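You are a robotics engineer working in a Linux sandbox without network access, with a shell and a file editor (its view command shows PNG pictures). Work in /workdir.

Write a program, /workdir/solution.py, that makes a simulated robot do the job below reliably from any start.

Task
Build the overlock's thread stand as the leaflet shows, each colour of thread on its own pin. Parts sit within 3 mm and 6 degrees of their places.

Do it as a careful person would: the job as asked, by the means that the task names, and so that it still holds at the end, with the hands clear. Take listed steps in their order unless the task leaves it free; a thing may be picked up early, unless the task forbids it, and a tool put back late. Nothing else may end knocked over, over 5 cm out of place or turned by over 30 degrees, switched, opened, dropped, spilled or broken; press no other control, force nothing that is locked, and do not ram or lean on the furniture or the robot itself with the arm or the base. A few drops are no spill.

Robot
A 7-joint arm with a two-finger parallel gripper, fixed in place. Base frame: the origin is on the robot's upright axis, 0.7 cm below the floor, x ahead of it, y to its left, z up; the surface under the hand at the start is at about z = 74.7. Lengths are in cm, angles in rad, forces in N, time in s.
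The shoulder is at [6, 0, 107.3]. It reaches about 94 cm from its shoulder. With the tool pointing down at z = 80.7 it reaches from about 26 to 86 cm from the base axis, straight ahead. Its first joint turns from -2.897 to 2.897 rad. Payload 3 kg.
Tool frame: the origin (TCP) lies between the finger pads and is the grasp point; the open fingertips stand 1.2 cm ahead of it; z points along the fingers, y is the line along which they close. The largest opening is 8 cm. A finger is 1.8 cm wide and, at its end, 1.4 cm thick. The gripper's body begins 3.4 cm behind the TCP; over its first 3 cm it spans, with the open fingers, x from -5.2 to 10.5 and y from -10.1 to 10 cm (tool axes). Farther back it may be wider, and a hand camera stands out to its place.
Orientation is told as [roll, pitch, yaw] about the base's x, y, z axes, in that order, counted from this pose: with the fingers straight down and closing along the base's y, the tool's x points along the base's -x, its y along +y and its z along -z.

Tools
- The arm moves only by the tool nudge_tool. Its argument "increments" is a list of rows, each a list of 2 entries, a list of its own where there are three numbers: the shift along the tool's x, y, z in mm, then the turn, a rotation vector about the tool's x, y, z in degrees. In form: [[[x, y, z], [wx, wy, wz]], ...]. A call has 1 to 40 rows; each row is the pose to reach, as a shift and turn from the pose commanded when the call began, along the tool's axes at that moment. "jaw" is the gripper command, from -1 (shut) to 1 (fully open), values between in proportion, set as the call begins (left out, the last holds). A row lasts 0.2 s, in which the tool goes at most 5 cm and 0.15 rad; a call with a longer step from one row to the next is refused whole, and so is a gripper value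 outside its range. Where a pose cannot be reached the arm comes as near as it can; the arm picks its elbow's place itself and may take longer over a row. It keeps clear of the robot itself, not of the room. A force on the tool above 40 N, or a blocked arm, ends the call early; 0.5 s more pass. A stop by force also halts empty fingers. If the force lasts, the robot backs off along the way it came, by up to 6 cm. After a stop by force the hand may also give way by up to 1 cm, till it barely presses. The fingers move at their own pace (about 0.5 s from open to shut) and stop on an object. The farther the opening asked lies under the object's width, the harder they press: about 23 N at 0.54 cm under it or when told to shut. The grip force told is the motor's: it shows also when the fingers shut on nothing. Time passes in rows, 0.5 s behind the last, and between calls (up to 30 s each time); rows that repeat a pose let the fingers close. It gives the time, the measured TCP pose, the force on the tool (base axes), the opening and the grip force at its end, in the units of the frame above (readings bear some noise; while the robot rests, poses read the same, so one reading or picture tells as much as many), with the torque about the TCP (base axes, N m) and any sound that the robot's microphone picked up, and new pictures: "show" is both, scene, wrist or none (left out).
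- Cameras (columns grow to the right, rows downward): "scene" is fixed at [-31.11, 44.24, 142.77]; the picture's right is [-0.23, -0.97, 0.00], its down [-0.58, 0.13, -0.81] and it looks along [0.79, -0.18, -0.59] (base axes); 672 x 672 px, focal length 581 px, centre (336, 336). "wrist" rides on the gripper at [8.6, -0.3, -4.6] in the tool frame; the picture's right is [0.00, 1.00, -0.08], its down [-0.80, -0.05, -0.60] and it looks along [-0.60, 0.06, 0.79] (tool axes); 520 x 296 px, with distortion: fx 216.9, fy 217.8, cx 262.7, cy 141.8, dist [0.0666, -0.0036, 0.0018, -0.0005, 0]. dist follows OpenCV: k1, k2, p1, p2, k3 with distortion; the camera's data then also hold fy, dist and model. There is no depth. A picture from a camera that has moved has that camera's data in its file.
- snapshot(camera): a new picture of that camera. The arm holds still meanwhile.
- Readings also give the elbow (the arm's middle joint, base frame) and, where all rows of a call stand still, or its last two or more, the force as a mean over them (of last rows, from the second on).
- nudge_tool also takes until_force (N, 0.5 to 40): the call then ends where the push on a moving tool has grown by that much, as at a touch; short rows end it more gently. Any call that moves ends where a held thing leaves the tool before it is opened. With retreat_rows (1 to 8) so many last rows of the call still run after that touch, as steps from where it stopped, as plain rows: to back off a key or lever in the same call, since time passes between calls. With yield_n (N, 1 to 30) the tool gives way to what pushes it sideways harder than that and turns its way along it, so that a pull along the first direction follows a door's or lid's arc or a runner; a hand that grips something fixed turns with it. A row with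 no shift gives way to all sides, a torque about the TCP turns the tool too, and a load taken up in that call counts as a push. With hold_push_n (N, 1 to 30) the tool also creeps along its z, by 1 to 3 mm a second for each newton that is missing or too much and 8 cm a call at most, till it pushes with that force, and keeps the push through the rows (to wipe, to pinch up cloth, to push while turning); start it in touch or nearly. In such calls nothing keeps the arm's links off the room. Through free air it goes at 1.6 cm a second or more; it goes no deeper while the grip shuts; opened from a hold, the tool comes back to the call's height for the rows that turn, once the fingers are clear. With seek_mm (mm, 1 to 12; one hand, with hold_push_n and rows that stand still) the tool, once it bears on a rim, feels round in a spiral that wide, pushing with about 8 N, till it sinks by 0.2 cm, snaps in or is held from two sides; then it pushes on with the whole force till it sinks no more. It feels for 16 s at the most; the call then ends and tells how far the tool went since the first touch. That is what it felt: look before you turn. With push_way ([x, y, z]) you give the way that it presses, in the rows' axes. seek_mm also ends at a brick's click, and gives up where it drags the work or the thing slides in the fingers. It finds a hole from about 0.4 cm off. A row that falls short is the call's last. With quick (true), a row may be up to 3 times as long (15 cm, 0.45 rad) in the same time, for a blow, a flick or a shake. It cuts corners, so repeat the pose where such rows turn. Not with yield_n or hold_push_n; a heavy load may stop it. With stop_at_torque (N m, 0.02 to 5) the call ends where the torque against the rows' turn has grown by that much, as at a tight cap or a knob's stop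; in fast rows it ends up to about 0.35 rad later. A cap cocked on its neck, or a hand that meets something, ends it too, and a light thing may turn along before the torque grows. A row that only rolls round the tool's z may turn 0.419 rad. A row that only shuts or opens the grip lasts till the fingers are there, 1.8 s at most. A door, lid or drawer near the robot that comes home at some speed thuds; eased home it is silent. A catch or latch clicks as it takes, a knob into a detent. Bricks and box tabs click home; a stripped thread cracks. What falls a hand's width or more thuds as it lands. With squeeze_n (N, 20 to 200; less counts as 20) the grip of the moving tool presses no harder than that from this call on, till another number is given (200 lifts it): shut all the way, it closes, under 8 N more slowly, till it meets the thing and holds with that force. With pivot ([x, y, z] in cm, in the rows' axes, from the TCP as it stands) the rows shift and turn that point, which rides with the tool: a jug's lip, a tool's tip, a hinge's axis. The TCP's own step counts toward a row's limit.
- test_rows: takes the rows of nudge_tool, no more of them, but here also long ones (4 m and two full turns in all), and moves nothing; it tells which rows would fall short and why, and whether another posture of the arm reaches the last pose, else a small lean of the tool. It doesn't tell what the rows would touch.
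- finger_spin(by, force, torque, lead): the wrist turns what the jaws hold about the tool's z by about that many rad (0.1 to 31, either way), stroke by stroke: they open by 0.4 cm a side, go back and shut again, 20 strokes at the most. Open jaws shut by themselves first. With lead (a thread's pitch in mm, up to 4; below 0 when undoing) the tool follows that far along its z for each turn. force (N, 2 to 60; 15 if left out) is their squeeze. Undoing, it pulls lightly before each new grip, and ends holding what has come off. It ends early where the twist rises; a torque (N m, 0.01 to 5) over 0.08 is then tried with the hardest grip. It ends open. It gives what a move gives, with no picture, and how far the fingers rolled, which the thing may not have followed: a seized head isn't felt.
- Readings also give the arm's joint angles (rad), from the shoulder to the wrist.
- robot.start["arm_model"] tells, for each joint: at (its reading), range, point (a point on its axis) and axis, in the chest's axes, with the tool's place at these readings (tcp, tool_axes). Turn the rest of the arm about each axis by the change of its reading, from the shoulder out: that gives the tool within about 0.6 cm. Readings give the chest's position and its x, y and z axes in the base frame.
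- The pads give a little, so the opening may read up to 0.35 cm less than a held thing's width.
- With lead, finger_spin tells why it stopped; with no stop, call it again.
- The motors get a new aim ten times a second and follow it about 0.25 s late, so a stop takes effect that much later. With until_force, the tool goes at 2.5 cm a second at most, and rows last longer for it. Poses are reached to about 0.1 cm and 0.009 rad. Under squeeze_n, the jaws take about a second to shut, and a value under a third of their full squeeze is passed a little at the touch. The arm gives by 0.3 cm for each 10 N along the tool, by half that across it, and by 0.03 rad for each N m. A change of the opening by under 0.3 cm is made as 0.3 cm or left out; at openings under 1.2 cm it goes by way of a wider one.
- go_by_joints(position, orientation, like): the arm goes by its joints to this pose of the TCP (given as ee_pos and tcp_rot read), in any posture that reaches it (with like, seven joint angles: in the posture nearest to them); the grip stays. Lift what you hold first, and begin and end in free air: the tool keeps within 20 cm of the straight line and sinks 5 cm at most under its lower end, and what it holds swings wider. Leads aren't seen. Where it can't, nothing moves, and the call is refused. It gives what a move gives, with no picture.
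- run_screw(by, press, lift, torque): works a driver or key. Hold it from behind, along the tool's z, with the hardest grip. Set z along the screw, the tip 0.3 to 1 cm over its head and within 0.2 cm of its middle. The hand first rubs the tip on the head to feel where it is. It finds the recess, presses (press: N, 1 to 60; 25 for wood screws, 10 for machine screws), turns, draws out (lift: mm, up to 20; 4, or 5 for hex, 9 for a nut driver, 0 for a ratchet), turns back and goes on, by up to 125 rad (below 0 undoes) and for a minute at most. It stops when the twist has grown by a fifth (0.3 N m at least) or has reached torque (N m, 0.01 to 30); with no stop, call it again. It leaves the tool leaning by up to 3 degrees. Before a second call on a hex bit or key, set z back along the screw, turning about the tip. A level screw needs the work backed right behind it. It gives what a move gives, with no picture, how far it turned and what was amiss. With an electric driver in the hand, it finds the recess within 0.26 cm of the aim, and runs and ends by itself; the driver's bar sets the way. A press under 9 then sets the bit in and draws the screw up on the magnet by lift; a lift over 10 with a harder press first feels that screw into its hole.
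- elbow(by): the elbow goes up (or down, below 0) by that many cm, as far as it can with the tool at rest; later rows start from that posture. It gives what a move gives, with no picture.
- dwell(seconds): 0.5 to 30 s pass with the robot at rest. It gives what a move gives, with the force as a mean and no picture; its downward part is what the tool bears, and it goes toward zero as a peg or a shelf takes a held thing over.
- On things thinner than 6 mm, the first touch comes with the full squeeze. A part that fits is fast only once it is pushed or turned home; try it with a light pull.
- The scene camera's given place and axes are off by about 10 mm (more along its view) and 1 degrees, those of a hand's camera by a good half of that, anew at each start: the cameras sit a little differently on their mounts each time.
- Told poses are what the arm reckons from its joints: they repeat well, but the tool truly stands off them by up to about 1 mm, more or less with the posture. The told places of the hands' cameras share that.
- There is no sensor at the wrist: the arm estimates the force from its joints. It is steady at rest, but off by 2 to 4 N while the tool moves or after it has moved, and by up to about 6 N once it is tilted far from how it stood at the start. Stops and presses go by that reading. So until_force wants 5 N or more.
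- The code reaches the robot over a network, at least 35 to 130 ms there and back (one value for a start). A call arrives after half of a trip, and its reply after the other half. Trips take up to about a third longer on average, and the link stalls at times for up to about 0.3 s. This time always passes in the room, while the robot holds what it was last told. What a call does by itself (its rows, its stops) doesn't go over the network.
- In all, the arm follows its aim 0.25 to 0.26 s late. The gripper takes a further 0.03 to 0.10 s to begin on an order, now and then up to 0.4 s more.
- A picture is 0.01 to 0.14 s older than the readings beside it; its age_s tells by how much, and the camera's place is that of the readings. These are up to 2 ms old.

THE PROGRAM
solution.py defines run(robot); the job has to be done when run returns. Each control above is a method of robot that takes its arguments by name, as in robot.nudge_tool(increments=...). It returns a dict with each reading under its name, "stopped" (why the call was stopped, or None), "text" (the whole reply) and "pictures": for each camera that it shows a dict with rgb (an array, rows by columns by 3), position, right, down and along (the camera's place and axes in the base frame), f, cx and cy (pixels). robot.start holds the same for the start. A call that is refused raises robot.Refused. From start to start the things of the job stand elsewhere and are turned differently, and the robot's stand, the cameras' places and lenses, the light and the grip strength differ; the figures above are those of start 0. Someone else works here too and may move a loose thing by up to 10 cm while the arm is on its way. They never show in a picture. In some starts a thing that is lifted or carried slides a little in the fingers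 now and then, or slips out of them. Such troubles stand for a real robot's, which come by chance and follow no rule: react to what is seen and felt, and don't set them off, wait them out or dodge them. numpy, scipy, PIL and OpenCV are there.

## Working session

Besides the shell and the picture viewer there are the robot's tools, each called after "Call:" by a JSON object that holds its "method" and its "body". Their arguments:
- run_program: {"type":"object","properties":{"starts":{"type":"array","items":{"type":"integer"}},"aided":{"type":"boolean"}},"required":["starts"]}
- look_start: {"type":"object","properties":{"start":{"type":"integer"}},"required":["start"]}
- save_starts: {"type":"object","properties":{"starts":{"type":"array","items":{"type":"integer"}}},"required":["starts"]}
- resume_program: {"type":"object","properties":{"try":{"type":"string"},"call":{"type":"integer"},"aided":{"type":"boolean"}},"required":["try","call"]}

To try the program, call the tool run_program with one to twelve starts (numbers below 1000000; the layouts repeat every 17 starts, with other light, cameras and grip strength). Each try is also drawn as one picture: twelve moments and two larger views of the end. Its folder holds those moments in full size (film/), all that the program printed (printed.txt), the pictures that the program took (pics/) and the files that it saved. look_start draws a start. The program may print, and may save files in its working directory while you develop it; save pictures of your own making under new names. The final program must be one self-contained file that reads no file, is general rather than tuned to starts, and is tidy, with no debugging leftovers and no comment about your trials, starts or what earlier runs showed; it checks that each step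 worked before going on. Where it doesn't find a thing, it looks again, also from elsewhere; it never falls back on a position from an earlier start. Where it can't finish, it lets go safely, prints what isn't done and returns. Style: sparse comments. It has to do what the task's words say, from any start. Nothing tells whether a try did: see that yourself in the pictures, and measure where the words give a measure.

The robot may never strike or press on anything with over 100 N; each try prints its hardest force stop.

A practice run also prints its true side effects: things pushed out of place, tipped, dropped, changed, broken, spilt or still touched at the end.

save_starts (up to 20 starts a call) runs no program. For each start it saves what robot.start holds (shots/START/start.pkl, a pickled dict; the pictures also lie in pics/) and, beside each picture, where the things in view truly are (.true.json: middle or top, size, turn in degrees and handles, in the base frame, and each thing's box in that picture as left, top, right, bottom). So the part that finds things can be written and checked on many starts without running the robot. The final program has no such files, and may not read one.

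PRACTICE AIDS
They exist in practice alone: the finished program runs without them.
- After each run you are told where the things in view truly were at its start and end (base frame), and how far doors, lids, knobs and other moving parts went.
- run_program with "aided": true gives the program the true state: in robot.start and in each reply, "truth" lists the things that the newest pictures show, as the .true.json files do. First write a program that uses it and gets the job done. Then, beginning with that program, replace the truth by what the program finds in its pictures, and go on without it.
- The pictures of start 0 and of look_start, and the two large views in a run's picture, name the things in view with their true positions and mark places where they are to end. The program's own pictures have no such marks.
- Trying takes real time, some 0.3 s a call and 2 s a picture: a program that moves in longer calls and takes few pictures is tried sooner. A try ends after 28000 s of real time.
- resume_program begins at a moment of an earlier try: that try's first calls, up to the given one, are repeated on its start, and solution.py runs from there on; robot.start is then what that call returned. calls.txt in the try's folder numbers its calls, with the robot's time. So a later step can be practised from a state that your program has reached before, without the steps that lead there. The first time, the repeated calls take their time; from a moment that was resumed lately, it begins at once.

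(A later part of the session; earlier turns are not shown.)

View /workdir/pics/s.png

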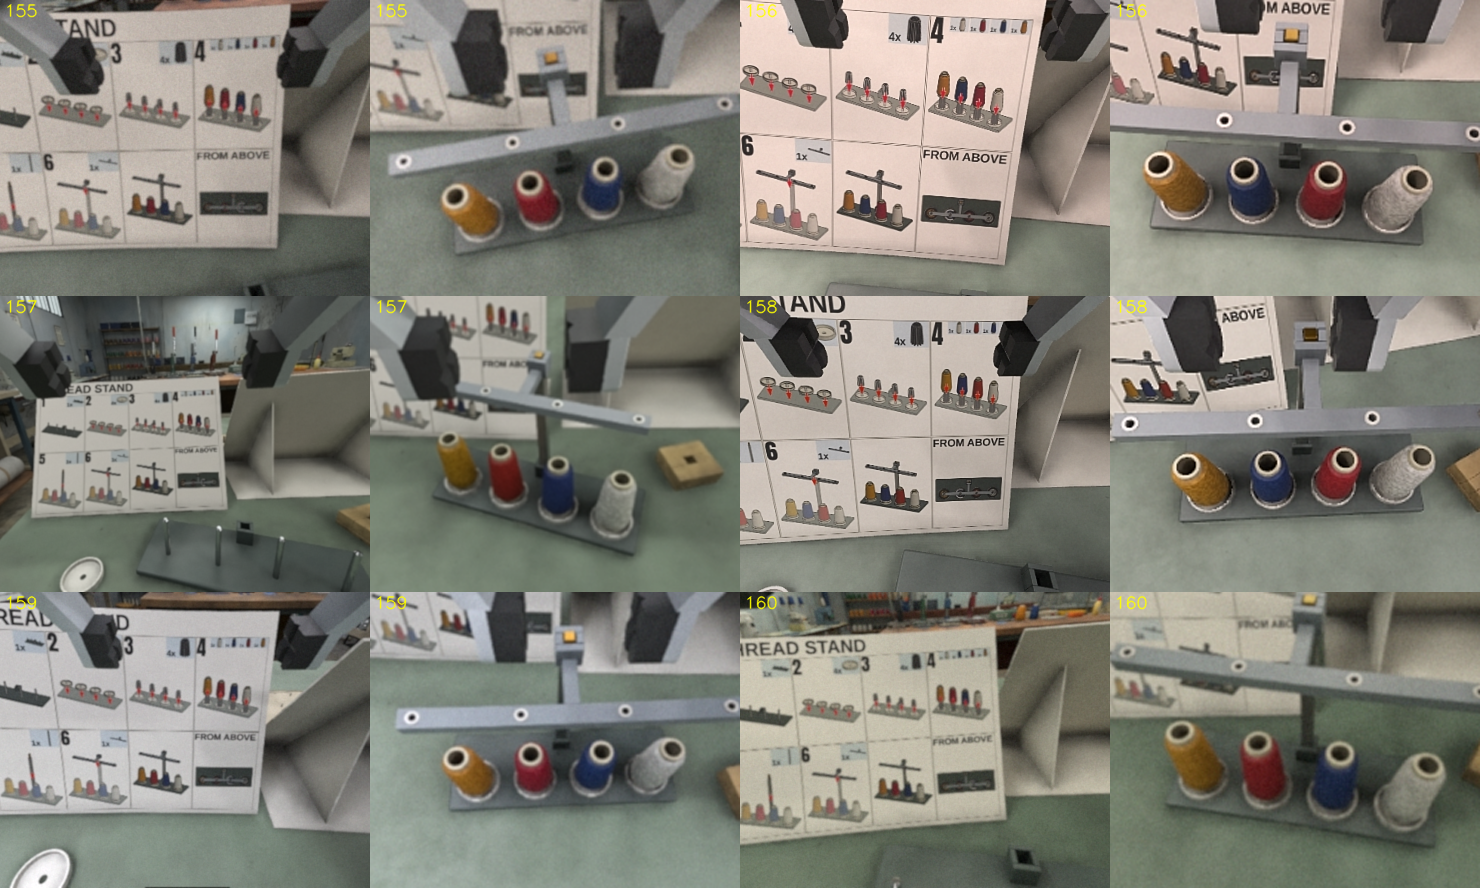

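Call:
{"method": "run_program", "body": {"starts": [161,162,163,164,165,166,167,168,169,170,171,172]}}

```text
start 161: the program ran to its end; ended at 775 s after 428 calls; force stops 0; side effects: none; picture: runs/028_start161/film.png
truly, at the start (base frame, cm): thread stand base middle [55.8, 59.4, 78.4], turned -35.0 degrees; cone dish middle [5.3, 56.6, 74.6], turned 24.0 degrees; cone adapter middle [25.0, 73.9, 76.1], turned -92.0 degrees; overlock cone middle [78.7, 21.0, 79.0], turned 74.0 degrees; cone dish middle [33.3, 39.1, 74.6], turned -115.0 degrees; cone adapter middle [20.5, 44.2, 76.1], turned 77.0 degrees; overlock cone middle [72.3, 37.5, 79.0], turned 61.0 degrees; cone dish middle [34.3, 82.0, 74.6], turned 57.0 degrees; cone adapter middle [47.8, 29.2, 76.1], turned 17.0 degrees; overlock cone middle [65.5, 29.2, 79.0], turned 84.0 degrees; cone dish middle [16.6, 73.4, 74.6], turned 177.0 degrees; cone adapter middle [32.3, 67.0, 76.1], turned 18.0 degrees; overlock cone middle [61.2, 19.9, 79.0], turned -160.0 degrees; square mast middle [82.5, 49.7, 85.9], turned 108.0 degrees; thread guide arm middle [47.2, 46.0, 75.1], turned -42.0 degrees
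truly, at the end (base frame, cm): thread stand base middle [55.8, 59.4, 78.4], turned -35.0 degrees; cone dish middle [51.4, 60.2, 76.0], turned 19.0 degrees; overlock cone middle [44.8, 64.8, 80.9], turned -94.0 degrees; cone dish middle [44.8, 64.8, 76.0], turned -120.0 degrees; overlock cone middle [51.4, 60.2, 80.9], turned 71.0 degrees; cone dish middle [64.7, 50.8, 76.0], turned 7.0 degrees; overlock cone middle [58.1, 55.4, 80.9], turned 79.0 degrees; cone dish middle [58.1, 55.5, 76.0], turned 169.0 degrees; overlock cone middle [64.7, 50.9, 80.9], turned 105.0 degrees; square mast middle [58.0, 62.5, 86.6], turned 145.0 degrees; thread guide arm middle [56.2, 59.9, 96.2], turned -35.0 degrees
The leaflet shows: yellow, red, blue, white
The thread stand is built.

start 162: the program ran to its end; ended at 829 s after 416 calls; force stops 0; side effects: none; picture: runs/028_start162/film.png
truly, at the start (base frame, cm): thread stand base middle [71.6, 24.7, 78.7], turned -43.0 degrees; cone dish middle [45.3, 51.3, 74.7], turned -78.0 degrees; cone adapter middle [47.4, 10.9, 76.4], turned -79.0 degrees; overlock cone middle [48.2, 4.2, 79.3], turned 58.0 degrees; cone dish middle [49.9, 43.5, 74.7], turned 117.0 degrees; cone adapter middle [74.0, 0.3, 76.4], turned 26.0 degrees; overlock cone middle [77.2, -27.3, 79.3], turned 80.0 degrees; cone dish middle [43.5, 37.9, 74.7], turned -97.0 degrees; cone adapter middle [65.7, -7.9, 76.4], turned -141.0 degrees; overlock cone middle [70.0, -12.5, 79.3], turned 160.0 degrees; cone dish middle [38.5, 19.6, 74.7], turned -62.0 degrees; cone adapter middle [72.4, -17.9, 76.4], turned 92.0 degrees; overlock cone middle [92.6, -8.0, 79.3], turned 143.0 degrees; square mast middle [86.5, 4.7, 86.4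], turned -21.0 degrees; thread guide arm middle [58.9, 16.2, 75.3], turned -66.0 degrees
truly, at the end (base frame, cm): thread stand base middle [71.6, 24.7, 78.7], turned -43.0 degrees; cone dish middle [79.5, 14.8, 76.2], turned 164.0 degrees; overlock cone middle [60.9, 31.7, 81.2], turned 60.0 degrees; cone dish middle [73.3, 20.4, 76.2], turned 120.0 degrees; overlock cone middle [67.2, 26.0, 81.2], turned 7.0 degrees; cone dish middle [67.1, 26.1, 76.2], turned -95.0 degrees; overlock cone middle [73.3, 20.4, 81.2], turned 162.0 degrees; cone dish middle [61.0, 31.7, 76.2], turned -60.0 degrees; overlock cone middle [79.4, 14.7, 81.2], turned 145.0 degrees; square mast middle [74.2, 27.6, 87.1], turned -43.0 degrees; thread guide arm middle [72.0, 25.2, 97.0], turned -43.0 degrees
The leaflet shows: yellow, blue, red, white
The dish has to be found again.
The thread stand is built.

start 163: the program ran to its end; ended at 822 s after 422 calls; force stops 0; side effects: none; picture: runs/028_start163/film.png
truly, at the start (base frame, cm): thread stand base middle [74.4, 23.8, 78.0], turned -66.0 degrees; cone dish middle [49.0, 38.6, 74.1], turned 131.0 degrees; cone adapter middle [40.7, 30.4, 75.7], turned 89.0 degrees; overlock cone middle [79.1, -9.7, 78.6], turned 100.0 degrees; cone dish middle [33.5, 44.8, 74.1], turned -34.0 degrees; cone adapter middle [78.2, 3.3, 75.7], turned -144.0 degrees; overlock cone middle [92.4, 19.6, 78.6], turned -99.0 degrees; cone dish middle [56.3, 46.7, 74.1], turned -40.0 degrees; cone adapter middle [55.4, 0.5, 75.7], turned -68.0 degrees; overlock cone middle [51.7, 14.5, 78.6], turned 34.0 degrees; cone dish middle [45.4, 23.9, 74.1], turned 116.0 degrees; cone adapter middle [89.4, -9.9, 75.7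], turned -12.0 degrees; overlock cone middle [70.5, -12.9, 78.6], turned -130.0 degrees; square mast middle [90.4, 3.3, 85.6], turned 47.0 degrees; thread guide arm middle [62.7, 17.6, 74.6], turned -47.0 degrees
truly, at the end (base frame, cm): thread stand base middle [74.4, 23.8, 78.0], turned -66.0 degrees; cone dish middle [70.8, 26.8, 75.6], turned 123.0 degrees; overlock cone middle [67.7, 34.5, 80.5], turned 93.0 degrees; cone dish middle [67.6, 34.4, 75.6], turned -40.0 degrees; overlock cone middle [70.9, 26.8, 80.5], turned 135.0 degrees; cone dish middle [74.2, 19.2, 75.6], turned -46.0 degrees; overlock cone middle [74.3, 19.3, 80.5], turned 28.0 degrees; cone dish middle [77.5, 11.8, 75.6], turned 65.0 degrees; overlock cone middle [77.6, 11.8, 80.5], turned -167.0 degrees; square mast middle [77.8, 25.4, 86.3], turned 114.0 degrees; thread guide arm middle [74.9, 24.1, 96.1], turned -66.0 degrees
The leaflet shows: yellow, red, blue, white
The thread stand is built.

start 164: the program ran to its end; ended at 751 s after 402 calls; force stops 0; side effects: none; picture: runs/028_start164/film.png
truly, at the start (base frame, cm): thread stand base middle [42.1, 52.3, 77.4], turned -21.0 degrees; cone dish middle [16.4, 50.8, 73.6], turned -20.0 degrees; cone adapter middle [9.6, 67.6, 75.1], turned -154.0 degrees; overlock cone middle [60.5, 8.3, 78.0], turned 156.0 degrees; cone dish middle [5.9, 56.5, 73.6], turned -99.0 degrees; cone adapter middle [20.4, 30.4, 75.1], turned 54.0 degrees; overlock cone middle [40.5, 16.9, 78.0], turned -89.0 degrees; cone dish middle [18.2, 71.5, 73.6], turned 139.0 degrees; cone adapter middle [25.8, 35.3, 75.1], turned -9.0 degrees; overlock cone middle [67.8, 42.4, 78.0], turned 145.0 degrees; cone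 dish middle [14.2, 40.0, 73.6], turned 12.0 degrees; cone adapter middle [34.8, 26.5, 75.1], turned -156.0 degrees; overlock cone middle [50.7, 21.0, 78.0], turned -115.0 degrees; square mast middle [60.1, 35.8, 84.8], turned 124.0 degrees; thread guide arm middle [36.3, 38.2, 74.1], turned -38.0 degrees; mast block middle [60.1, 35.8, 74.5], turned -47.0 degrees
truly, at the end (base frame, cm): thread stand base middle [42.1, 52.3, 77.4], turned -21.0 degrees; cone dish middle [37.7, 51.9, 75.0], turned -26.0 degrees; overlock cone middle [30.2, 54.8, 79.8], turned 0.0 degrees; cone dish middle [45.2, 49.1, 75.0], turned -105.0 degrees; overlock cone middle [37.8, 51.9, 79.8], turned -97.0 degrees; cone dish middle [52.7, 46.3, 75.0], turned 28.0 degrees; overlock cone middle [45.2, 49.1, 79.8], turned 108.0 degrees; cone dish middle [30.2, 54.7, 75.0], turned 126.0 degrees; overlock cone middle [52.8, 46.2, 79.8], turned -121.0 degrees; square mast middle [43.4, 55.8, 85.4], turned -111.0 degrees; thread guide arm middle [42.3, 52.9, 94.9], turned -21.0 degrees; leaflet middle [40.5, 79.8, 86.1], turned -36.0 degrees
The leaflet shows: yellow, red, blue, white
The thread stand is built.

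start 165: the program ran to its end; ended at 11241 s after 5934 calls; force stops 0; side effects: none; picture: runs/028_start165/film.png
truly, at the start (base frame, cm): thread stand base middle [13.9, 76.4, 77.3], turned 148.0 degrees; cone dish middle [3.6, 58.4, 73.9], turned -43.0 degrees; cone adapter middle [22.7, 39.0, 75.3], turned -16.0 degrees; overlock cone middle [39.5, 62.9, 77.9], turned 86.0 degrees; cone dish middle [-6.0, 80.3, 73.9], turned 50.0 degrees; cone adapter middle [6.8, 68.0, 75.3], turned 49.0 degrees; overlock cone middle [61.4, 52.1, 77.9], turned 22.0 degrees; cone dish middle [-7.4, 58.1, 73.9], turned 91.0 degrees; cone adapter middle [14.0, 43.7, 75.3], turned 159.0 degrees; overlock cone middle [38.3, 55.0, 77.9], turned 28.0 degrees; cone dish middle [-2.8, 71.5, 73.9], turned -153.0 degrees; cone adapter middle [21.7, 47.8, 75.3], turned 14.0 degrees; overlock cone middle [63.8, 33.9, 77.9], turned -115.0 degrees; square mast middle [49.5, 49.9, 84.0], turned 55.0 degrees; thread guide arm middle [23.2, 57.8, 74.4], turned -40.0 degrees
truly, at the end (base frame, cm): thread stand base middle [13.9, 76.4, 77.3], turned 148.0 degrees; cone dish middle [24.0, 72.1, 75.2], turned -42.0 degrees; overlock cone middle [23.9, 72.1, 79.5], turned -100.0 degrees; cone dish middle [5.7, 83.7, 75.2], turned 109.0 degrees; overlock cone middle [17.7, 75.9, 79.5], turned 19.0 degrees; cone dish middle [17.8, 76.0, 75.2], turned 89.0 degrees; overlock cone middle [11.8, 79.8, 79.5], turned -140.0 degrees; cone dish middle [11.8, 79.8, 75.2], turned -155.0 degrees; overlock cone middle [5.7, 83.7, 79.5], turned -58.0 degrees; square mast middle [14.9, 78.7, 76.6], turned -122.0 degrees; thread guide arm middle [3.4, 59.6, 74.1], turned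 2.0 degrees
The leaflet shows: yellow, red, blue, white
The dish has slipped out.
The dish has to be found again.
Trying again, as the guide arm won't go onto its place.
Trying again, as the guide arm won't go onto its place.
The guide arm has slipped out.
The guide arm has to be found again.
Trying again, as the guide arm won't go onto its place.
Trying again, as the guide arm won't go onto its place.
Trying again, as the guide arm won't go onto its place.
Trying again, as the guide arm won't go onto its place.
Trying again, as the guide arm won't go onto its place.
Trying again, as the guide arm won't go onto its place.
Trying again, as the guide arm won't go onto its place.
The guide arm has slipped out.
The guide arm has to be found again.
Trying again, as the guide arm won't go onto its place.
Trying again, as the guide arm won't go onto its place.
Trying again, as the guide arm won't go onto its place.
Trying again, as the guide arm won't go onto its place.
Trying again, as the guide arm won't go onto its place.
Trying again, as the guide arm won't go onto its place.
The guide arm has slipped out.
The guide arm has to be found again.
Trying again, as the guide arm won't go onto its place.
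Trying again, as the guide arm won't go onto its place.
Trying again, as the guide arm won't go onto its place.
Trying again, as the guide arm won't go onto its place.
Trying again, as the guide arm won't go onto its place.
Trying again, as the guide arm won't go onto its place.
The guide arm has slipped out.
The guide arm has to be found again.
Trying again, as the guide arm won't go onto its place.
Trying again, as the guide arm won't go onto its place.
Trying again, as the guide arm won't go onto its place.
Trying again, as the arm was held up.
The guide arm has slipped out.
The guide arm has to be found again.
Trying again, as the guide arm won't go onto its place.
Stopped, as it took too many tries. Not done: guide arm.

start 166: the program ran to its end; ended at 774 s after 402 calls; force stops 0; side effects: none; picture: runs/028_start166/film.png
truly, at the start (base frame, cm): thread stand base middle [59.5, 35.4, 78.1], turned -58.0 degrees; cone dish middle [31.1, 44.4, 74.1], turned -141.0 degrees; cone adapter middle [27.2, 38.1, 75.7], turned 81.0 degrees; overlock cone middle [67.3, 7.5, 78.7], turned -166.0 degrees; cone dish middle [19.5, 43.8, 74.1], turned -64.0 degrees; cone adapter middle [37.1, 16.4, 75.7], turned 167.0 degrees; overlock cone middle [59.6, 14.4, 78.7], turned -59.0 degrees; cone dish middle [26.1, 57.9, 74.1], turned 30.0 degrees; cone adapter middle [26.3, 29.2, 75.7], turned -145.0 degrees; overlock cone middle [45.8, 12.8, 78.7], turned 90.0 degrees; cone dish middle [47.1, 61.1, 74.1], turned -150.0 degrees; cone adapter middle [61.4, -1.5, 75.7], turned 180.0 degrees; overlock cone middle [86.0, 9.7, 78.7], turned -146.0 degrees; square mast middle [72.7, 16.6, 85.9], turned -53.0 degrees; thread guide arm middle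 [46.5, 28.8, 74.6], turned -40.0 degrees
truly, at the end (base frame, cm): thread stand base middle [59.5, 35.4, 78.1], turned -58.0 degrees; cone dish middle [64.4, 23.6, 75.6], turned 131.0 degrees; overlock cone middle [51.1, 45.1, 80.6], turned -153.0 degrees; cone dish middle [51.2, 45.1, 75.6], turned -63.0 degrees; overlock cone middle [55.6, 37.9, 80.6], turned -87.0 degrees; cone dish middle [55.6, 37.9, 75.6], turned 31.0 degrees; overlock cone middle [60.0, 30.7, 80.6], turned -132.0 degrees; cone dish middle [59.9, 30.8, 75.6], turned -148.0 degrees; overlock cone middle [64.5, 23.6, 80.6], turned 111.0 degrees; square mast middle [62.8, 37.5, 86.5], turned -58.0 degrees; thread guide arm middle [60.0, 35.8, 96.5], turned -58.0 degrees
The leaflet shows: yellow, blue, red, white
The thread stand is built.

start 167: the program ran to its end; ended at 846 s after 444 calls; force stops 0; side effects: none; picture: runs/028_start167/film.png
truly, at the start (base frame, cm): thread stand base middle [37.0, 59.0, 78.7], turned 160.0 degrees; cone dish middle [14.3, 59.0, 75.0], turned 137.0 degrees; cone adapter middle [27.1, 30.9, 76.5], turned 111.0 degrees; overlock cone middle [74.7, 49.3, 79.2], turned -77.0 degrees; cone dish middle [6.9, 53.5, 75.0], turned 47.0 degrees; cone adapter middle [44.5, 28.1, 76.5], turned -153.0 degrees; overlock cone middle [57.6, 14.6, 79.2], turned 153.0 degrees; cone dish middle [15.1, 68.5, 75.0], turned 179.0 degrees; cone adapter middle [58.6, 37.2, 76.5], turned 84.0 degrees; overlock cone middle [75.4, 37.4, 79.2], turned 173.0 degrees; cone dish middle [16.7, 46.7, 75.0], turned -51.0 degrees; cone adapter middle [53.3, 47.2, 76.5], turned 100.0 degrees; overlock cone middle [57.6, 22.6, 79.2], turned 57.0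 degrees; square mast middle [64.2, 52.4, 85.7], turned 117.0 degrees; thread guide arm middle [40.0, 43.2, 75.5], turned -24.0 degrees
truly, at the end (base frame, cm): thread stand base middle [37.0, 59.0, 78.7], turned 160.0 degrees; cone dish middle [34.1, 62.1, 76.4], turned 132.0 degrees; overlock cone middle [48.4, 56.9, 81.0], turned -67.0 degrees; cone dish middle [41.3, 59.4, 76.4], turned 42.0 degrees; overlock cone middle [41.3, 59.4, 81.0], turned -138.0 degrees; cone dish middle [26.9, 64.8, 76.4], turned 173.0 degrees; overlock cone middle [34.0, 62.1, 81.0], turned -114.0 degrees; cone dish middle [48.5, 56.7, 76.4], turned -57.0 degrees; overlock cone middle [26.9, 64.7, 81.0], turned 96.0 degrees; square mast middle [35.8, 55.6, 86.3], turned 70.0 degrees; thread guide arm middle [36.8, 58.4, 95.4], turned 160.0 degrees; leaflet middle [36.4, 81.5, 88.3], turned -30.0 degrees
The leaflet shows: yellow, red, blue, white
The blue cone has to be found again.
The thread stand is built.

start 168: the program ran to its end; ended at 909 s after 464 calls; force stops 0; side effects: none; picture: runs/028_start168/film.png
truly, at the start (base frame, cm): thread stand base middle [52.6, 59.8, 77.5], turned -25.0 degrees; cone dish middle [23.9, 75.4, 74.1], turned 177.0 degrees; cone adapter middle [31.6, 48.3, 75.5], turned 45.0 degrees; overlock cone middle [49.7, 31.0, 78.0], turned -56.0 degrees; cone dish middle [28.2, 64.5, 74.1], turned -165.0 degrees; cone adapter middle [59.9, 37.8, 75.5], turned -147.0 degrees; overlock cone middle [81.2, 44.2, 78.0], turned -46.0 degrees; cone dish middle [21.7, 54.6, 74.1], turned -25.0 degrees; cone adapter middle [50.0, 18.4, 75.5], turned 146.0 degrees; overlock cone middle [59.4, 28.1, 78.0], turned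 57.0 degrees; cone dish middle [24.5, 40.3, 74.1], turned 90.0 degrees; cone adapter middle [59.3, 13.7, 75.5], turned 37.0 degrees; overlock cone middle [36.1, 41.7, 78.0], turned 99.0 degrees; square mast middle [66.2, 32.4, 84.2], turned 120.0 degrees; thread guide arm middle [46.6, 48.6, 74.5], turned -29.0 degrees
truly, at the end (base frame, cm): thread stand base middle [52.6, 59.8, 77.5], turned -25.0 degrees; cone dish middle [55.2, 56.7, 75.4], turned -178.0 degrees; overlock cone middle [42.1, 62.8, 79.7], turned -51.0 degrees; cone dish middle [48.6, 59.7, 75.4], turned -159.0 degrees; overlock cone middle [48.6, 59.6, 79.7], turned -26.0 degrees; cone dish middle [42.0, 62.7, 75.4], turned -20.0 degrees; overlock cone middle [55.2, 56.7, 79.7], turned 47.0 degrees; cone dish middle [61.8, 53.6, 75.4], turned -18.0 degrees; overlock cone middle [61.8, 53.7, 79.7], turned -90.0 degrees; square mast middle [54.0, 62.8, 84.8], turned 155.0 degrees; thread guide arm middle [52.8, 60.3, 93.4], turned -25.0 degrees
The leaflet shows: yellow, blue, red, white
The dish has slipped out.
The dish has to be found again.
The dish has to be found again.
Trying again, as there is no room to set the mast down.
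The thread stand is built.

start 169: the program ran to its end; ended at 795 s after 415 calls; force stops 0; side effects: none; picture: runs/028_start169/film.png
truly, at the start (base frame, cm): thread stand base middle [58.5, 36.0, 77.6], turned -52.0 degrees; cone dish middle [23.3, 29.3, 73.6], turned 90.0 degrees; cone adapter middle [45.5, 51.4, 75.3], turned -45.0 degrees; overlock cone middle [71.6, -2.6, 78.2], turned 128.0 degrees; cone dish middle [35.1, 41.1, 73.6], turned 158.0 degrees; cone adapter middle [28.4, 48.1, 75.3], turned -15.0 degrees; overlock cone middle [79.3, 27.4, 78.2], turned 71.0 degrees; cone dish middle [38.4, 52.6, 73.6], turned -76.0 degrees; cone adapter middle [59.9, 9.2, 75.3], turned 66.0 degrees; overlock cone middle [48.9, 11.0, 78.2], turned 51.0 degrees; cone dish middle [32.3, 60.0, 73.6], turned -64.0 degrees; cone adapter middle [40.5, 23.1, 75.3], turned 21.0 degrees; overlock cone middle [87.3, 3.0, 78.2], turned 113.0 degrees; square mast middle [76.3, 10.7, 85.3], turned -56.0 degrees; thread guide arm middle [46.6, 27.9, 74.2], turned -48.0 degrees; mast block middle [76.3, 10.7, 74.6], turned -51.0 degrees
truly, at the end (base frame, cm): thread stand base middle [58.5, 36.0, 77.6], turned -52.0 degrees; cone dish middle [49.2, 44.6, 75.1], turned 158.0 degrees; overlock cone middle [49.2, 44.6, 80.1], turned 121.0 degrees; cone dish middle [59.5, 31.5, 75.1], turned 151.0 degrees; overlock cone middle [54.5, 38.1, 80.1], turned 109.0 degrees; cone dish middle [64.7, 24.9, 75.1], turned -83.0 degrees; overlock cone middle [59.6, 31.5, 80.1], turned 45.0 degrees; cone dish middle [54.4, 38.0, 75.1], turned -71.0 degrees; overlock cone middle [64.8, 25.0, 80.1], turned 166.0 degrees; square mast middle [61.6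, 38.4, 86.0], turned -52.0 degrees; thread guide arm middle [59.0, 36.3, 95.9], turned -52.0 degrees
The leaflet shows: yellow, red, blue, white
The thread stand is built.

start 170: the program ran to its end; ended at 791 s after 432 calls; force stops 0; side effects: none; picture: runs/028_start170/film.png
truly, at the start (base frame, cm): thread stand base middle [63.0, 27.9, 78.6], turned -46.0 degrees; cone dish middle [34.7, 29.8, 75.2], turned 115.0 degrees; cone adapter middle [16.3, 41.1, 76.6], turned -134.0 degrees; overlock cone middle [82.5, 3.6, 79.2], turned 83.0 degrees; cone dish middle [28.4, 55.0, 75.2], turned -166.0 degrees; cone adapter middle [51.5, -7.1, 76.6], turned 103.0 degrees; overlock cone middle [45.3, 9.0, 79.2], turned -38.0 degrees; cone dish middle [39.5, 52.9, 75.2], turned 40.0 degrees; cone adapter middle [31.3, 18.3, 76.6], turned -42.0 degrees; overlock cone middle [73.9, -7.5, 79.2], turned -157.0 degrees; cone dish middle [24.8, 41.2, 75.2], turned 122.0 degrees; cone adapter middle [40.3, 42.9, 76.6], turned 16.0 degrees; overlock cone middle [60.7, 1.7, 79.2], turned -70.0 degrees; square mast middle [73.8, 8.0, 85.4], turned 31.0 degrees; thread guide arm middle [53.4, 20.3, 75.6], turned -33.0 degrees
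truly, at the end (base frame, cm): thread stand base middle [63.0, 27.9, 78.6], turned -46.0 degrees; cone dish middle [54.2, 34.5, 76.5], turned 114.0 degrees; overlock cone middle [54.2, 34.6, 80.8], turned -98.0 degrees; cone dish middle [64.4, 24.0, 76.5], turned 163.0 degrees; overlock cone middle [59.3, 29.3, 80.8], turned -39.0 degrees; cone dish middle [69.4, 18.8, 76.5], turned -53.0 degrees; overlock cone middle [64.4, 24.1, 80.8], turned 142.0 degrees; cone dish middle [59.2, 29.3, 76.5], turned 121.0 degrees; overlock cone middle [69.5, 18.8, 80.8], turned -155.0 degrees; square mast middle [65.4, 30.3, 85.9], turned 134.0 degrees; thread guide arm middle [63.4, 28.3, 94.6], turned -46.0 degrees
The leaflet shows: yellow, blue, red, white
The blue cone has slipped out.
The blue cone has to be found again.
The thread stand is built.

start 171: the program ran to its end; ended at 796 s after 422 calls; force stops 0; side effects: none; picture: runs/028_start171/film.png
truly, at the start (base frame, cm): thread stand base middle [52.6, 58.7, 79.4], turned -44.0 degrees; cone dish middle [21.6, 43.7, 75.4], turned 23.0 degrees; cone adapter middle [58.7, 38.4, 77.0], turned 172.0 degrees; overlock cone middle [71.5, 59.4, 80.0], turned 97.0 degrees; cone dish middle [33.4, 72.4, 75.4], turned -14.0 degrees; cone adapter middle [39.9, 32.9, 77.0], turned -155.0 degrees; overlock cone middle [44.9, 27.7, 80.0], turned -87.0 degrees; cone dish middle [30.9, 39.6, 75.4], turned 95.0 degrees; cone adapter middle [26.5, 50.1, 77.0], turned 28.0 degrees; overlock cone middle [68.2, 34.6, 80.0], turned -144.0 degrees; cone dish middle [19.9, 62.4, 75.4], turned 178.0 degrees; cone adapter middle [79.5, 25.2, 77.0], turned -52.0 degrees; overlock cone middle [58.5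, 14.6, 80.0], turned -92.0 degrees; square mast middle [77.1, 43.3, 87.2], turned -151.0 degrees; thread guide arm middle [43.6, 49.7, 76.0], turned -36.0 degrees
truly, at the end (base frame, cm): thread stand base middle [52.6, 58.7, 79.4], turned -44.0 degrees; cone dish middle [42.2, 66.0, 76.9], turned 23.0 degrees; overlock cone middle [42.1, 66.0, 82.0], turned 24.0 degrees; cone dish middle [60.3, 48.4, 76.9], turned -13.0 degrees; overlock cone middle [48.2, 60.2, 82.0], turned 33.0 degrees; cone dish middle [48.2, 60.2, 76.9], turned 125.0 degrees; overlock cone middle [54.2, 54.3, 82.0], turned -38.0 degrees; cone dish middle [54.2, 54.3, 76.9], turned 179.0 degrees; overlock cone middle [60.3, 48.5, 82.0], turned 14.0 degrees; square mast middle [55.4, 61.5, 87.9], turned -134.0 degrees; thread guide arm middle [53.1, 59.1, 97.9], turned -44.0 degrees
The leaflet shows: yellow, blue, red, white
The dish has to be found again.
The thread stand is built.

start 172: the program ran to its end; ended at 809 s after 410 calls; force stops 0; side effects: none; picture: runs/028_start172/film.png
truly, at the start (base frame, cm): thread stand base middle [79.0, -6.9, 78.0], turned -86.0 degrees; cone dish middle [53.4, -26.8, 74.4], turned -180.0 degrees; cone adapter middle [77.5, 12.3, 75.9], turned -168.0 degrees; overlock cone middle [79.1, -44.8, 78.6], turned 144.0 degrees; cone dish middle [77.0, 19.1, 74.4], turned 76.0 degrees; cone adapter middle [49.2, -36.8, 75.9], turned 113.0 degrees; overlock cone middle [57.0, -50.7, 78.6], turned -109.0 degrees; cone dish middle [57.1, 20.7, 74.4], turned -88.0 degrees; cone adapter middle [56.9, -6.8, 75.9], turned -61.0 degrees; overlock cone middle [58.2, -36.5, 78.6], turned -81.0 degrees; cone dish middle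 [54.9, 9.1, 74.4], turned 161.0 degrees; cone adapter middle [85.6, -27.6, 75.9], turned 159.0 degrees; overlock cone middle [45.1, -42.3, 78.6], turned -141.0 degrees; square mast middle [65.0, -31.3, 85.1], turned 107.0 degrees; thread guide arm middle [64.0, -7.0, 74.9], turned -104.0 degrees
truly, at the end (base frame, cm): thread stand base middle [79.0, -6.9, 78.0], turned -86.0 degrees; cone dish middle [76.9, -3.3, 75.8], turned -175.0 degrees; overlock cone middle [76.4, 4.3, 80.3], turned 89.0 degrees; cone dish middle [78.0, -18.5, 75.8], turned 85.0 degrees; overlock cone middle [76.9, -3.2, 80.3], turned -150.0 degrees; cone dish middle [77.4, -10.9, 75.8], turned -83.0 degrees; overlock cone middle [77.4, -10.9, 80.3], turned -75.0 degrees; cone dish middle [76.3, 4.4, 75.8], turned 165.0 degrees; overlock cone middle [78.1, -18.5, 80.3], turned -77.0 degrees; square mast middle [82.5, -6.6, 85.7], turned -86.0 degrees; thread guide arm middle [79.5, -6.9, 94.8], turned -86.0 degrees
The leaflet shows: yellow, red, blue, white
The thread stand is built.
```

```bash
cd /workdir && sed -n 1,420p solution.py
```

```text
"""Builds the overlock's thread stand as its leaflet shows. Lengths are in cm, angles in rad."""
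import collections
import copy
import itertools

import cv2
import numpy as np
from scipy import ndimage
from scipy.spatial import KDTree
from scipy.spatial.transform import Rotation

UP = np.array([0.0, 0.0, 1.0])


class Trouble(Exception):
    """A step did not work, and may be tried again."""


class DeadEnd(Exception):
    """The job can't be finished."""


# ---------------------------------------------------------------- poses

def unit(v):
    return v / (np.linalg.norm(v, axis=-1, keepdims=True) + 1e-12)


def wrap(angle, period=2 * np.pi):
    return (angle + period / 2) % period - period / 2


def rigid(shift=(0, 0, 0), turn=(0, 0, 0)):
    pose = np.eye(4)
    pose[:3, :3] = cv2.Rodrigues(np.array(turn, float))[0]
    pose[:3, 3] = shift
    return pose


def upright(position, yaw=0.0):
    return rigid(position, (0, 0, yaw))


def inverse(pose):
    return np.linalg.inv(pose)


def carry(pose, points):
    return np.asarray(points, float) @ pose[:3, :3].T + pose[:3, 3]


def shifted(pose, shift):
    pose = pose.copy()
    pose[..., :3, 3] += shift
    return pose


def yaw_of(pose):
    return np.arctan2(pose[..., 1, 0], pose[..., 0, 0])


def levelled(pose):
    """The pose rolled about its z axis till its y axis is level."""
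    x, y, z = pose[:3, 2]
    return upright(pose[:3, 3], np.arctan2(y, x)) @ rigid(turn=(0, np.arctan2(np.hypot(x, y), z), 0))


def turn_between(a, b):
    """The rotation vector, in base axes, that takes pose a to pose b."""
    return Rotation.from_matrix(b[..., :3, :3] @ np.swapaxes(a[..., :3, :3], -1, -2)).as_rotvec()


def blend(a, b, share):
    pose = rigid(turn=turn_between(a, b) * share) @ a
    pose[:3, 3] = a[:3, 3] + share * (b[:3, 3] - a[:3, 3])
    return pose


def distance(a, b):
    return np.linalg.norm(a[..., :3, 3] - b[..., :3, 3], axis=-1)


def angle_between(a, b):
    return np.linalg.norm(turn_between(a, b), axis=-1)


def tool_pose(position, heading, tilt=0.0):
    """The camera's side faces the heading, and the fingers lean that way by the tilt."""
    return upright(position, heading) @ rigid(turn=(0, -tilt, 0)) @ np.diag([1.0, -1, -1, 1])


# ---------------------------------------------------------------- the arm

class Chain:
    """Kinematics for many postures at once."""

    def __init__(self, start):
        model = start["arm_model"]
        chest = np.eye(4)
        chest[:3, :3], chest[:3, 3] = np.transpose(start["chest axes"]), start["chest position"]
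        self.at = np.array(model["at"])
        self.low, self.high = np.transpose(model["range"])
        self.points = carry(chest, model["point"])
        self.axes = unit(np.array(model["axis"]) @ chest[:3, :3].T)
        turn = Rotation.from_matrix(np.transpose(model["tool_axes"])).as_rotvec()
        self.tool = chest @ rigid(model["tcp"], turn)
        self.shoulder = self.points[1]
        self.skews = np.cross(np.eye(3), self.axes[:, None])

    def forward(self, q):
        """The tool's poses, and the joints' points and axes."""
        pose = np.tile(np.eye(4), (len(q), 1, 1))
        points, axes = np.empty((2, len(q), 7, 3))
        for i, (point, axis, skew) in enumerate(zip(self.points, self.axes, self.skews)):
            points[:, i] = pose[:, :3, :3] @ point + pose[:, :3, 3]
            axes[:, i] = pose[:, :3, :3] @ axis
            angle = (q[:, i] - self.at[i])[:, None, None]
            step = np.tile(np.eye(4), (len(q), 1, 1))
            step[:, :3, :3] += np.sin(angle) * skew + (1 - np.cos(angle)) * (skew @ skew)
            step[:, :3, 3] = point - step[:, :3, :3] @ point
            pose = pose @ step
        return pose @ self.tool, points, axes

    def cramp(self, q):
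        """How far each joint is into the last stretch of its range, with a sign."""
        return np.maximum(q - self.high + 0.45, 0) - np.maximum(self.low + 0.45 - q, 0)

    def strain(self, q):
        return 0.5 * q[:, 2] ** 2 + 0.1 * q[:, 4] ** 2 + 6 * (self.cramp(q) ** 2).sum(1)

    def solve(self, q, goals, steps=8, easing=0):
        """Postures for the goals and which of them get there; the first steps also ease them."""
        q = np.array(q, float)
        for step in range(steps + easing + 1):
            pose, points, axes = self.forward(q)
            error = np.hstack([(goals[:, :3, 3] - pose[:, :3, 3]) / 50, turn_between(pose, goals)])
            if step == steps + easing:
                break
            jac = np.concatenate([np.cross(axes, pose[:, None, :3, 3] - points) / 50, axes], 2)
            wish = np.zeros_like(q)
            if step < easing:
                wish = -0.9 * self.cramp(q) - q * [0, 0, 0.25, 0, 0.05, 0, 0]
            rest = error - np.einsum("nj,njk->nk", wish, jac)
            gram = jac.transpose(0, 2, 1) @ jac + 2e-4 * np.eye(6)
            move = wish + (jac @ np.linalg.solve(gram, rest[..., None]))[..., 0]
            move /= np.maximum(1, np.abs(move).max(1, keepdims=True) / 0.35)
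            q = np.clip(q + move, self.low + 0.06, self.high - 0.06)
            q[:, 3] = np.maximum(q[:, 3], 0.6)
        return q, np.abs(error).max(1) < 1e-3

    def postures(self, goals):
        """An easy, elbow-up posture for each goal, and its strain (infinite if there is none)."""
        bearing = np.arctan2(*(goals[:, 1::-1, 3] - self.shoulder[1::-1]).T)
        middle = (self.low[6] + self.high[6]) / 2
        heading = np.arctan2(goals[:, 0, 1], -goals[:, 1, 1])
        seeds = np.tile([0, 0.4, 0, 1.8, 0, 0.8, 0], (len(goals), 1))
        seeds[:, 0] = bearing
        seeds[:, 6] = middle + wrap(bearing - heading - np.pi - middle)
        q, reached = self.solve(seeds, goals, easing=22)
        return q, np.where(reached, self.strain(q), np.inf)


# ---------------------------------------------------------------- the parts' shapes

class Solid:
    """A convex body between two similar outlines at two heights."""

    def __init__(self, lower, upper):
        self.lower, self.upper = lower, upper
        sides = unit(np.cross(np.roll(lower, -1, 0) - lower, upper - lower))
        self.normals = np.vstack([sides, -UP, UP])
        self.offsets = (self.normals * np.vstack([lower, lower[0], upper[0]])).sum(1)
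        self.corners = np.vstack([lower, upper])
        self.middle = self.corners.mean(0)
        self.radius = np.linalg.norm(self.corners - self.middle, axis=1).max()

    def hides(self, points, eye, swell=-0.03):
        slope = (eye - points) @ self.normals.T
        slope[np.abs(slope) < 1e-9] = 1e-9
        crossing = (self.offsets + swell - points @ self.normals.T) / slope
        enter = np.where(slope < 0, crossing, 0).max(1, initial=0)
        return enter < np.where(slope > 0, crossing, 1).min(1, initial=1)

    def surface(self):
        """Points on its sides and top."""
        gap = np.clip(np.ptp(self.corners, axis=0).min() / 6, 1.1, 2.5)

        def spread(a, b):
            return np.linspace(a, b, int(np.linalg.norm(b - a, axis=-1).max() / gap) + 2)

        if len(self.lower) > 4:
            every = 1 if np.ptp(self.lower[:, 0]) > 2 else 4
            return spread(self.lower[::every], self.upper[::every]).reshape(-1, 3)
        faces = [self.upper] + [(self.lower[i - 1], self.lower[i], self.upper[i], self.upper[i - 1]) for i in range(4)]
        lines = [spread(*ends) for a, b, c, d in faces for ends in spread(np.array([a, d]), np.array([b, c]))]
        return np.unique(np.vstack(lines).round(3), axis=0)


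def circle(radius, z, x=0.0, y=0.0, count=16):
    angle = np.arange(count) * 2 * np.pi / count
    return np.column_stack([x + radius * np.cos(angle), y + radius * np.sin(angle), np.full(count, z)])


def oblong(length, width, z, x=0.0, y=0.0):
    return np.array([[-1, -1, 0], [1, -1, 0], [1, 1, 0], [-1, 1, 0]]) * [length / 2, width / 2, 0] + [x, y, z]


def box(length, width, z0, z1, x=0.0, y=0.0):
    return Solid(oblong(length, width, z0, x, y), oblong(length, width, z1, x, y))


def taper(r0, z0, r1, z1, x=0.0, y=0.0):
    return Solid(circle(r0, z0, x, y), circle(r1, z1, x, y))


# A point on an edge: the way into its face, that face's normal, the normal of a face that must
# be turned away, whether its face is lighter (1) or darker (-1) than what lies beyond, its rounding.
EDGE = np.dtype([("point", float, 3), ("tangent", float, 3), ("inward", float, 3),
                 ("face", float, 3), ("back", float, 3), ("shade", float), ("radius", float)])


def edge(points, inward, face, shade=0, back=(0, 0, 0)):
    rows = np.zeros(len(points), EDGE)
    rows["point"], rows["inward"], rows["face"] = points, inward, face
    rows["tangent"] = np.cross(rows["inward"], rows["face"])
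    rows["back"], rows["shade"] = back, shade
    return rows


def between(a, b, gap):
    count = max(3, int(np.linalg.norm(b - a) / gap))
    return a + (b - a) * np.linspace(0, 1, count + 2)[1:-1, None]


def round_edge(radius, z, shade, count, x=0.0, y=0.0, hole=False):
    points = circle(radius, z, x, y, count)
    return edge(points, unit([x, y, z] - points) * (-1 if hole else 1), UP, shade)


def brink(points, outward, below, above, shade=0):
    """A level edge, where it is part of the outline; its two faces look up by these many degrees."""
    a, b = (outward * np.cos(angle) + UP * np.sin(angle) for angle in np.radians([below, above]))
    return np.hstack([edge(points, unit(np.cross(face, np.cross(face, back))), face, shade, back)
                      for face, back in ((a, b), (b, a))])


def round_brink(radius, z, below, above, shade, count):
    return brink(circle(radius, z, count=count), circle(1, 0, count=count), below, above, shade)


def square_edge(corners, shade, gap, sides=range(4), hole=False):
    pairs = [(corners[i], corners[(i + 1) % 4]) for i in sides]
    return np.hstack([edge(between(a, b, gap), np.cross(UP, unit(b - a)) * (-1 if hole else 1), UP, shade)
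                      for a, b in pairs])


def square_foot(corners, gap):
    return np.hstack([brink(between(a, b, gap), np.cross(unit(b - a), UP), -90, 0)
                      for a, b in zip(corners, np.roll(corners, -1, 0))])


def slab_edges(length, width, top, radius, gap):
    """The rounded top edges of a dark slab: its far outline, and where its near sides turn dark."""
    rows = []
    corners = oblong(length - 2 * radius, width - 2 * radius, top - radius)
    for a, b in zip(corners, np.roll(corners, -1, 0)):
        out = np.cross(unit(b - a), UP)
        near = between(a, b, 2 * gap) + radius * (0.15 * out + 0.75 * UP)
        rows += [edge(near, -out, UP, 1, -out), edge(between(a, b, gap), -out, UP, -1, out)]
        rows[-1]["radius"] = radius
    return np.hstack(rows)


def post_edges(width, z0, z1, gap, x=0.0, y=0.0):
    """The upright edges of a square post."""
    rows = []
    for sx, sy in itertools.product((-1, 1), repeat=2):
        foot = np.array([x + sx * width / 2, y + sy * width / 2, z0])
        a, b = np.array([sx, 0, 0]), np.array([0, sy, 0])
        points = between(foot, foot + UP * (z1 - z0), gap)
        rows += [edge(points, -b, a, back=-a), edge(points, -a, b, back=a)]
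    return np.hstack(rows)


ROUND = 24
Grip = collections.namedtuple("Grip", "point heading width cost firm", defaults=[True])


class Shape:
    """A kind of part at its nominal size, standing on z = 0; it looks the same in so many turns."""

    def __init__(self, name, tones, solids, edges, flanks=(), turns=1, grips=(), topples=(), dyed=None):
        self.name, self.tones, self.solids, self.flanks = name, tones, solids, flanks
        self.turns, self.grips = turns, grips
        self.spins = np.array([upright((0, 0, 0), 2 * np.pi * k / turns) for k in range(turns)])
        self.edges = np.hstack(edges)
        self.cloud = np.vstack([solid.surface() for solid in solids])
        self.core = np.vstack([0.3 * solid.middle + 0.7 * solid.surface() for solid in solids])
        self.dyed = dyed.surface() if dyed else self.core
        self.height = self.cloud[:, 2].max()
        rests = [rigid(turn=(0, np.radians(angle), 0)) for angle in (0, *topples)]
        self.rests = [shifted(rest, -UP * carry(rest, self.cloud)[:, 2].min()) for rest in rests]

    def outline(self, eye):
        """The edges that face an eye, with the outlines of the round flanks."""
        sight = unit(eye - self.edges["point"])
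        facing = (sight * self.edges["face"]).sum(1) > np.where(self.edges["back"].any(1), 0, 0.1)
        edges = self.edges.copy()
        across = unit(np.cross(sight, edges["tangent"]))
        edges["point"] -= across * (np.sign((across * edges["inward"]).sum(1)) * edges["radius"])[:, None]
        rows = [edges[facing & ((sight * edges["back"]).sum(1) <= 0)]]
        for r0, z0, r1, z1, x, y, shade, count in self.flanks:
            slope = (r1 - r0) / (z1 - z0)
            cosine = (r0 + slope * (eye[2] - z0)) / (np.hypot(eye[0] - x, eye[1] - y) + 1e-9)
            for side in (-1, 1) if abs(cosine) < 0.8 else ():
                angle = np.arctan2(eye[1] - y, eye[0] - x) + side * np.arccos(cosine)
                out = np.array([np.cos(angle), np.sin(angle), 0])
                points = between(out * r0 + [x, y, z0], out * r1 + [x, y, z1], (z1 - z0) / count)
                rows.append(edge(points, -out, UP, shade))
                rows[-1]["tangent"] = unit(points[-1] - points[0])
        return np.hstack(rows)


# ---------------------------------------------------------------- the kit

PLATE_TOP, PIN_TOP, SOCKET_TOP = 1.4, 8.4, 4.2
PINS = [(x, -1.85) for x in (-11.7, -3.9, 3.9, 11.7)]
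SOCKET = (0.0, 3.93)
STEM = SOCKET[1] - PINS[0][1]
DISH_FLOOR, MAST_SHOULDER, MAST_TOP, BLOCK_FLOOR = 0.4, 19.1, 21.2, 0.8
TENON = (MAST_SHOULDER + MAST_TOP) / 2

# A tone is the lightness, redness and blueness of a thing against the table, on a log scale.
THREADS = {"yellow": (-0.55, 0.42, -0.85), "red": (-1.05, 1.25, 0.25),
           "blue": (-1.1, -0.2, 0.55), "white": (0.0, 0.09, 0.04)}
BRASS = (-0.4, 0.35, -0.75)

BASE = Shape(
    "base", {None: (-0.33, 0.015, 0.06)},
    [box(31.6, 11.4, 0, PLATE_TOP), box(2.6, 2.6, PLATE_TOP, SOCKET_TOP, *SOCKET)]
    + [taper(0.35, PLATE_TOP, 0.35, PIN_TOP, *pin) for pin in PINS],
    [slab_edges(31.7, 11.5, PLATE_TOP - 0.1, 0.3, 0.7),
     square_edge(oblong(2.6, 2.6, SOCKET_TOP, *SOCKET), 0, 0.4),
     square_edge(oblong(1.56, 1.56, SOCKET_TOP, *SOCKET), 1, 0.25, hole=True)],
    [(0.35, PLATE_TOP + 0.4, 0.35, PIN_TOP - 0.5, *pin, 0, 10) for pin in PINS])
DISH = Shape(
    "dish", {None: (0.5, 0.09, 0.06)},
    [taper(2.9, 0, 2.9, 1.0)],
    [round_edge(2.91, 1.02, 1, 36), round_edge(2.62, 1.0, 1, 36, hole=True),
     round_edge(0.42, DISH_FLOOR, 1, 12, hole=True), round_brink(2.84, 0, -90, 0, 0, 24)],
    turns=ROUND, grips=[Grip((0, 0, 1.0), 0, 5.75, 0)])
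ADAPTER = Shape(
    "adapter", {None: (-1.4, 0.06, 0.07)},
    [taper(1.4, 0, 1.12, 4.0)],
    [round_edge(0.43, 4.0, 1, 20, hole=True),
     round_brink(1.35, 0, -90, 4, -1, 14), round_brink(1.05, 3.88, 4, 90, -1, 14)],
    [(1.43, 0, 1.16, 4.0, 0, 0, -1, 12)],
    turns=ROUND, topples=[94, 180],
    grips=[Grip((0, 0, 3.1), 0, 2.5, 0), Grip((0, 0, 3.9), 0, 2.4, 0.5), Grip((0, 0, -0.2), 0, 2.8, 3, False)])
CONE = Shape(
    "cone", THREADS,
    [taper(1.75, 0, 1.2, 9.5), taper(1.9, 0.7, 2.4, 1.5), taper(2.4, 1.5, 1.9, 8.2)],
    [round_edge(1.26, 9.5, 1, 24), round_edge(0.92, 9.5, 1, 24, hole=True),
     round_brink(2.34, 1.36, -32, 4, 0, 24), round_brink(1.75, 0, -90, 4, 0, 20)],
    [(2.4, 1.5, 1.9, 8.2, 0, 0, 0, 16)],
    turns=ROUND, topples=[94], dyed=taper(2.05, 2.5, 1.65, 7.5),
    grips=[Grip((0, 0, 7.3), 0, 4.0, 0), Grip((0, 0, 5.0), 0, 4.3, 1),
           Grip((0, 0, 2.8), 0, 4.6, 3, False), Grip((0, 0, 1.1), 0, 4.7, 6, False)])
MAST = Shape(
    "mast", {None: (-0.55, 0.06, -0.04)},
    [box(1.4, 1.4, 0, MAST_SHOULDER), box(0.9, 0.9, MAST_SHOULDER, MAST_TOP)],
    [post_edges(1.36, 0, MAST_SHOULDER, 0.6), post_edges(0.87, MAST_SHOULDER, MAST_TOP, 0.3),
     square_edge(oblong(1.36, 1.36, MAST_SHOULDER), 0, 0.3), square_foot(oblong(1.36, 1.36, 0), 0.12),
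     square_edge(oblong(0.87, 0.87, MAST_TOP), 0, 0.2)],
    turns=4, topples=[90],
    grips=[Grip((0, 0, z), 0, 1.4, 0.15 * (18.5 - z)) for z in (18.5, 16, 14, 12, 10, 8, 5.5, 3)])
GUIDE = Shape(
    "guide arm", {None: (0.12, 0.05, 0.12)},
    [box(25.6, 1.6, 0, 1.0, 0, -STEM), box(1.2, STEM, 0, 1.0, 0, -STEM / 2), box(2.2, 2.2, 0, 2.0)],
    [square_edge(oblong(25.6, 1.6, 1.0, 0, -STEM), 0, 0.9, (0, 2)),
     square_edge(oblong(25.6, 1.6, 1.0, 0, -STEM), 0, 0.4, (1, 3)),
     square_edge(oblong(1.13, 3.8, 1.0, 0, -3.0), 0, 0.5, (1, 3)),
     square_edge(oblong(2.15, 2.15, 2.0), 0, 0.3), square_foot(oblong(2.15, 2.15, 0), 0.15),
     square_edge(oblong(1.04, 1.04, 2.0), 1, 0.25, hole=True)]
    + [round_edge(0.3, 1.12, 1, 8, x, -STEM, hole=True) for x, _ in PINS],
    grips=[Grip((0, y, 1.0), side * np.pi / 2, width, cost, y == 0)
           for y, width, cost in ((0, 2.2, 1), (-3.3, 1.2, 0)) for side in (-1, 1)]
    + [Grip((x, -STEM, 1.0), heading, 1.6, 2, False) for x in (-2, 2) for heading in (0, np.pi)])
# The guide arm's weight takes up the play in both square joints.
SAG = rigid((0, -0.5, -0.05), (0.07, 0, 0))
BLOCK = Shape(
    "mast's block", {None: (-0.3, 0.23, -0.18)},
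    [box(7, 7, 0, 2.8)], [square_edge(oblong(6.95, 6.95, 2.8), 0, 0.6)], turns=4)

# The leaflet's page: x runs along its lines and y up its slope.
PAGE = rigid((0, -9.8, 0), (np.radians(60), 0, 0))
PAGE_CORNERS = carry(PAGE, oblong(41.6, 29.85, 0, 0, 15.45))
PAGE_CONES = np.array([[(x + 1.93 * i, y - 0.43 * i, 0) for i in range(4)] for x, y in ((11.8, 21.2), (1.8, 7.25))])
LEAFLET = Shape(
    "leaflet", {None: (0.35, 0.09, 0.06)},
    [Solid(oblong(41.6, 19.4, 0, 0, -0.15), oblong(41.6, 0.4, 26.3, 0, 5.5))],
    [edge(between(a, b, 1.5), np.cross(PAGE[:3, 2], unit(b - a)), PAGE[:3, 2] * side)
     for i, (a, b) in enumerate(zip(PAGE_CORNERS, np.roll(PAGE_CORNERS, -1, 0))) for side in (1, -1) if i or side > 0]
    + [edge(between(a, b, 1.5), np.cross(UP, unit(b - a)), UP, 0, PAGE[:3, 2])
       for a, b in itertools.pairwise(oblong(41.6, 12, 0.3, 0, 3.55)[[1, 2, 3, 0]])])


class Part:
    """A thing in the room: its shape, size and where it is believed to be."""

    def __init__(self, shape, pose, scale=1.0, colour=None):
        self.shape, self.pose, self.scale, self.colour = shape, pose, scale, colour

    def __str__(self):
        return f"{self.colour} {self.shape.name}" if self.colour else self.shape.name

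    def at(self, pose):
        return Part(self.shape, pose, self.scale, self.colour)

    def world(self, points):
```

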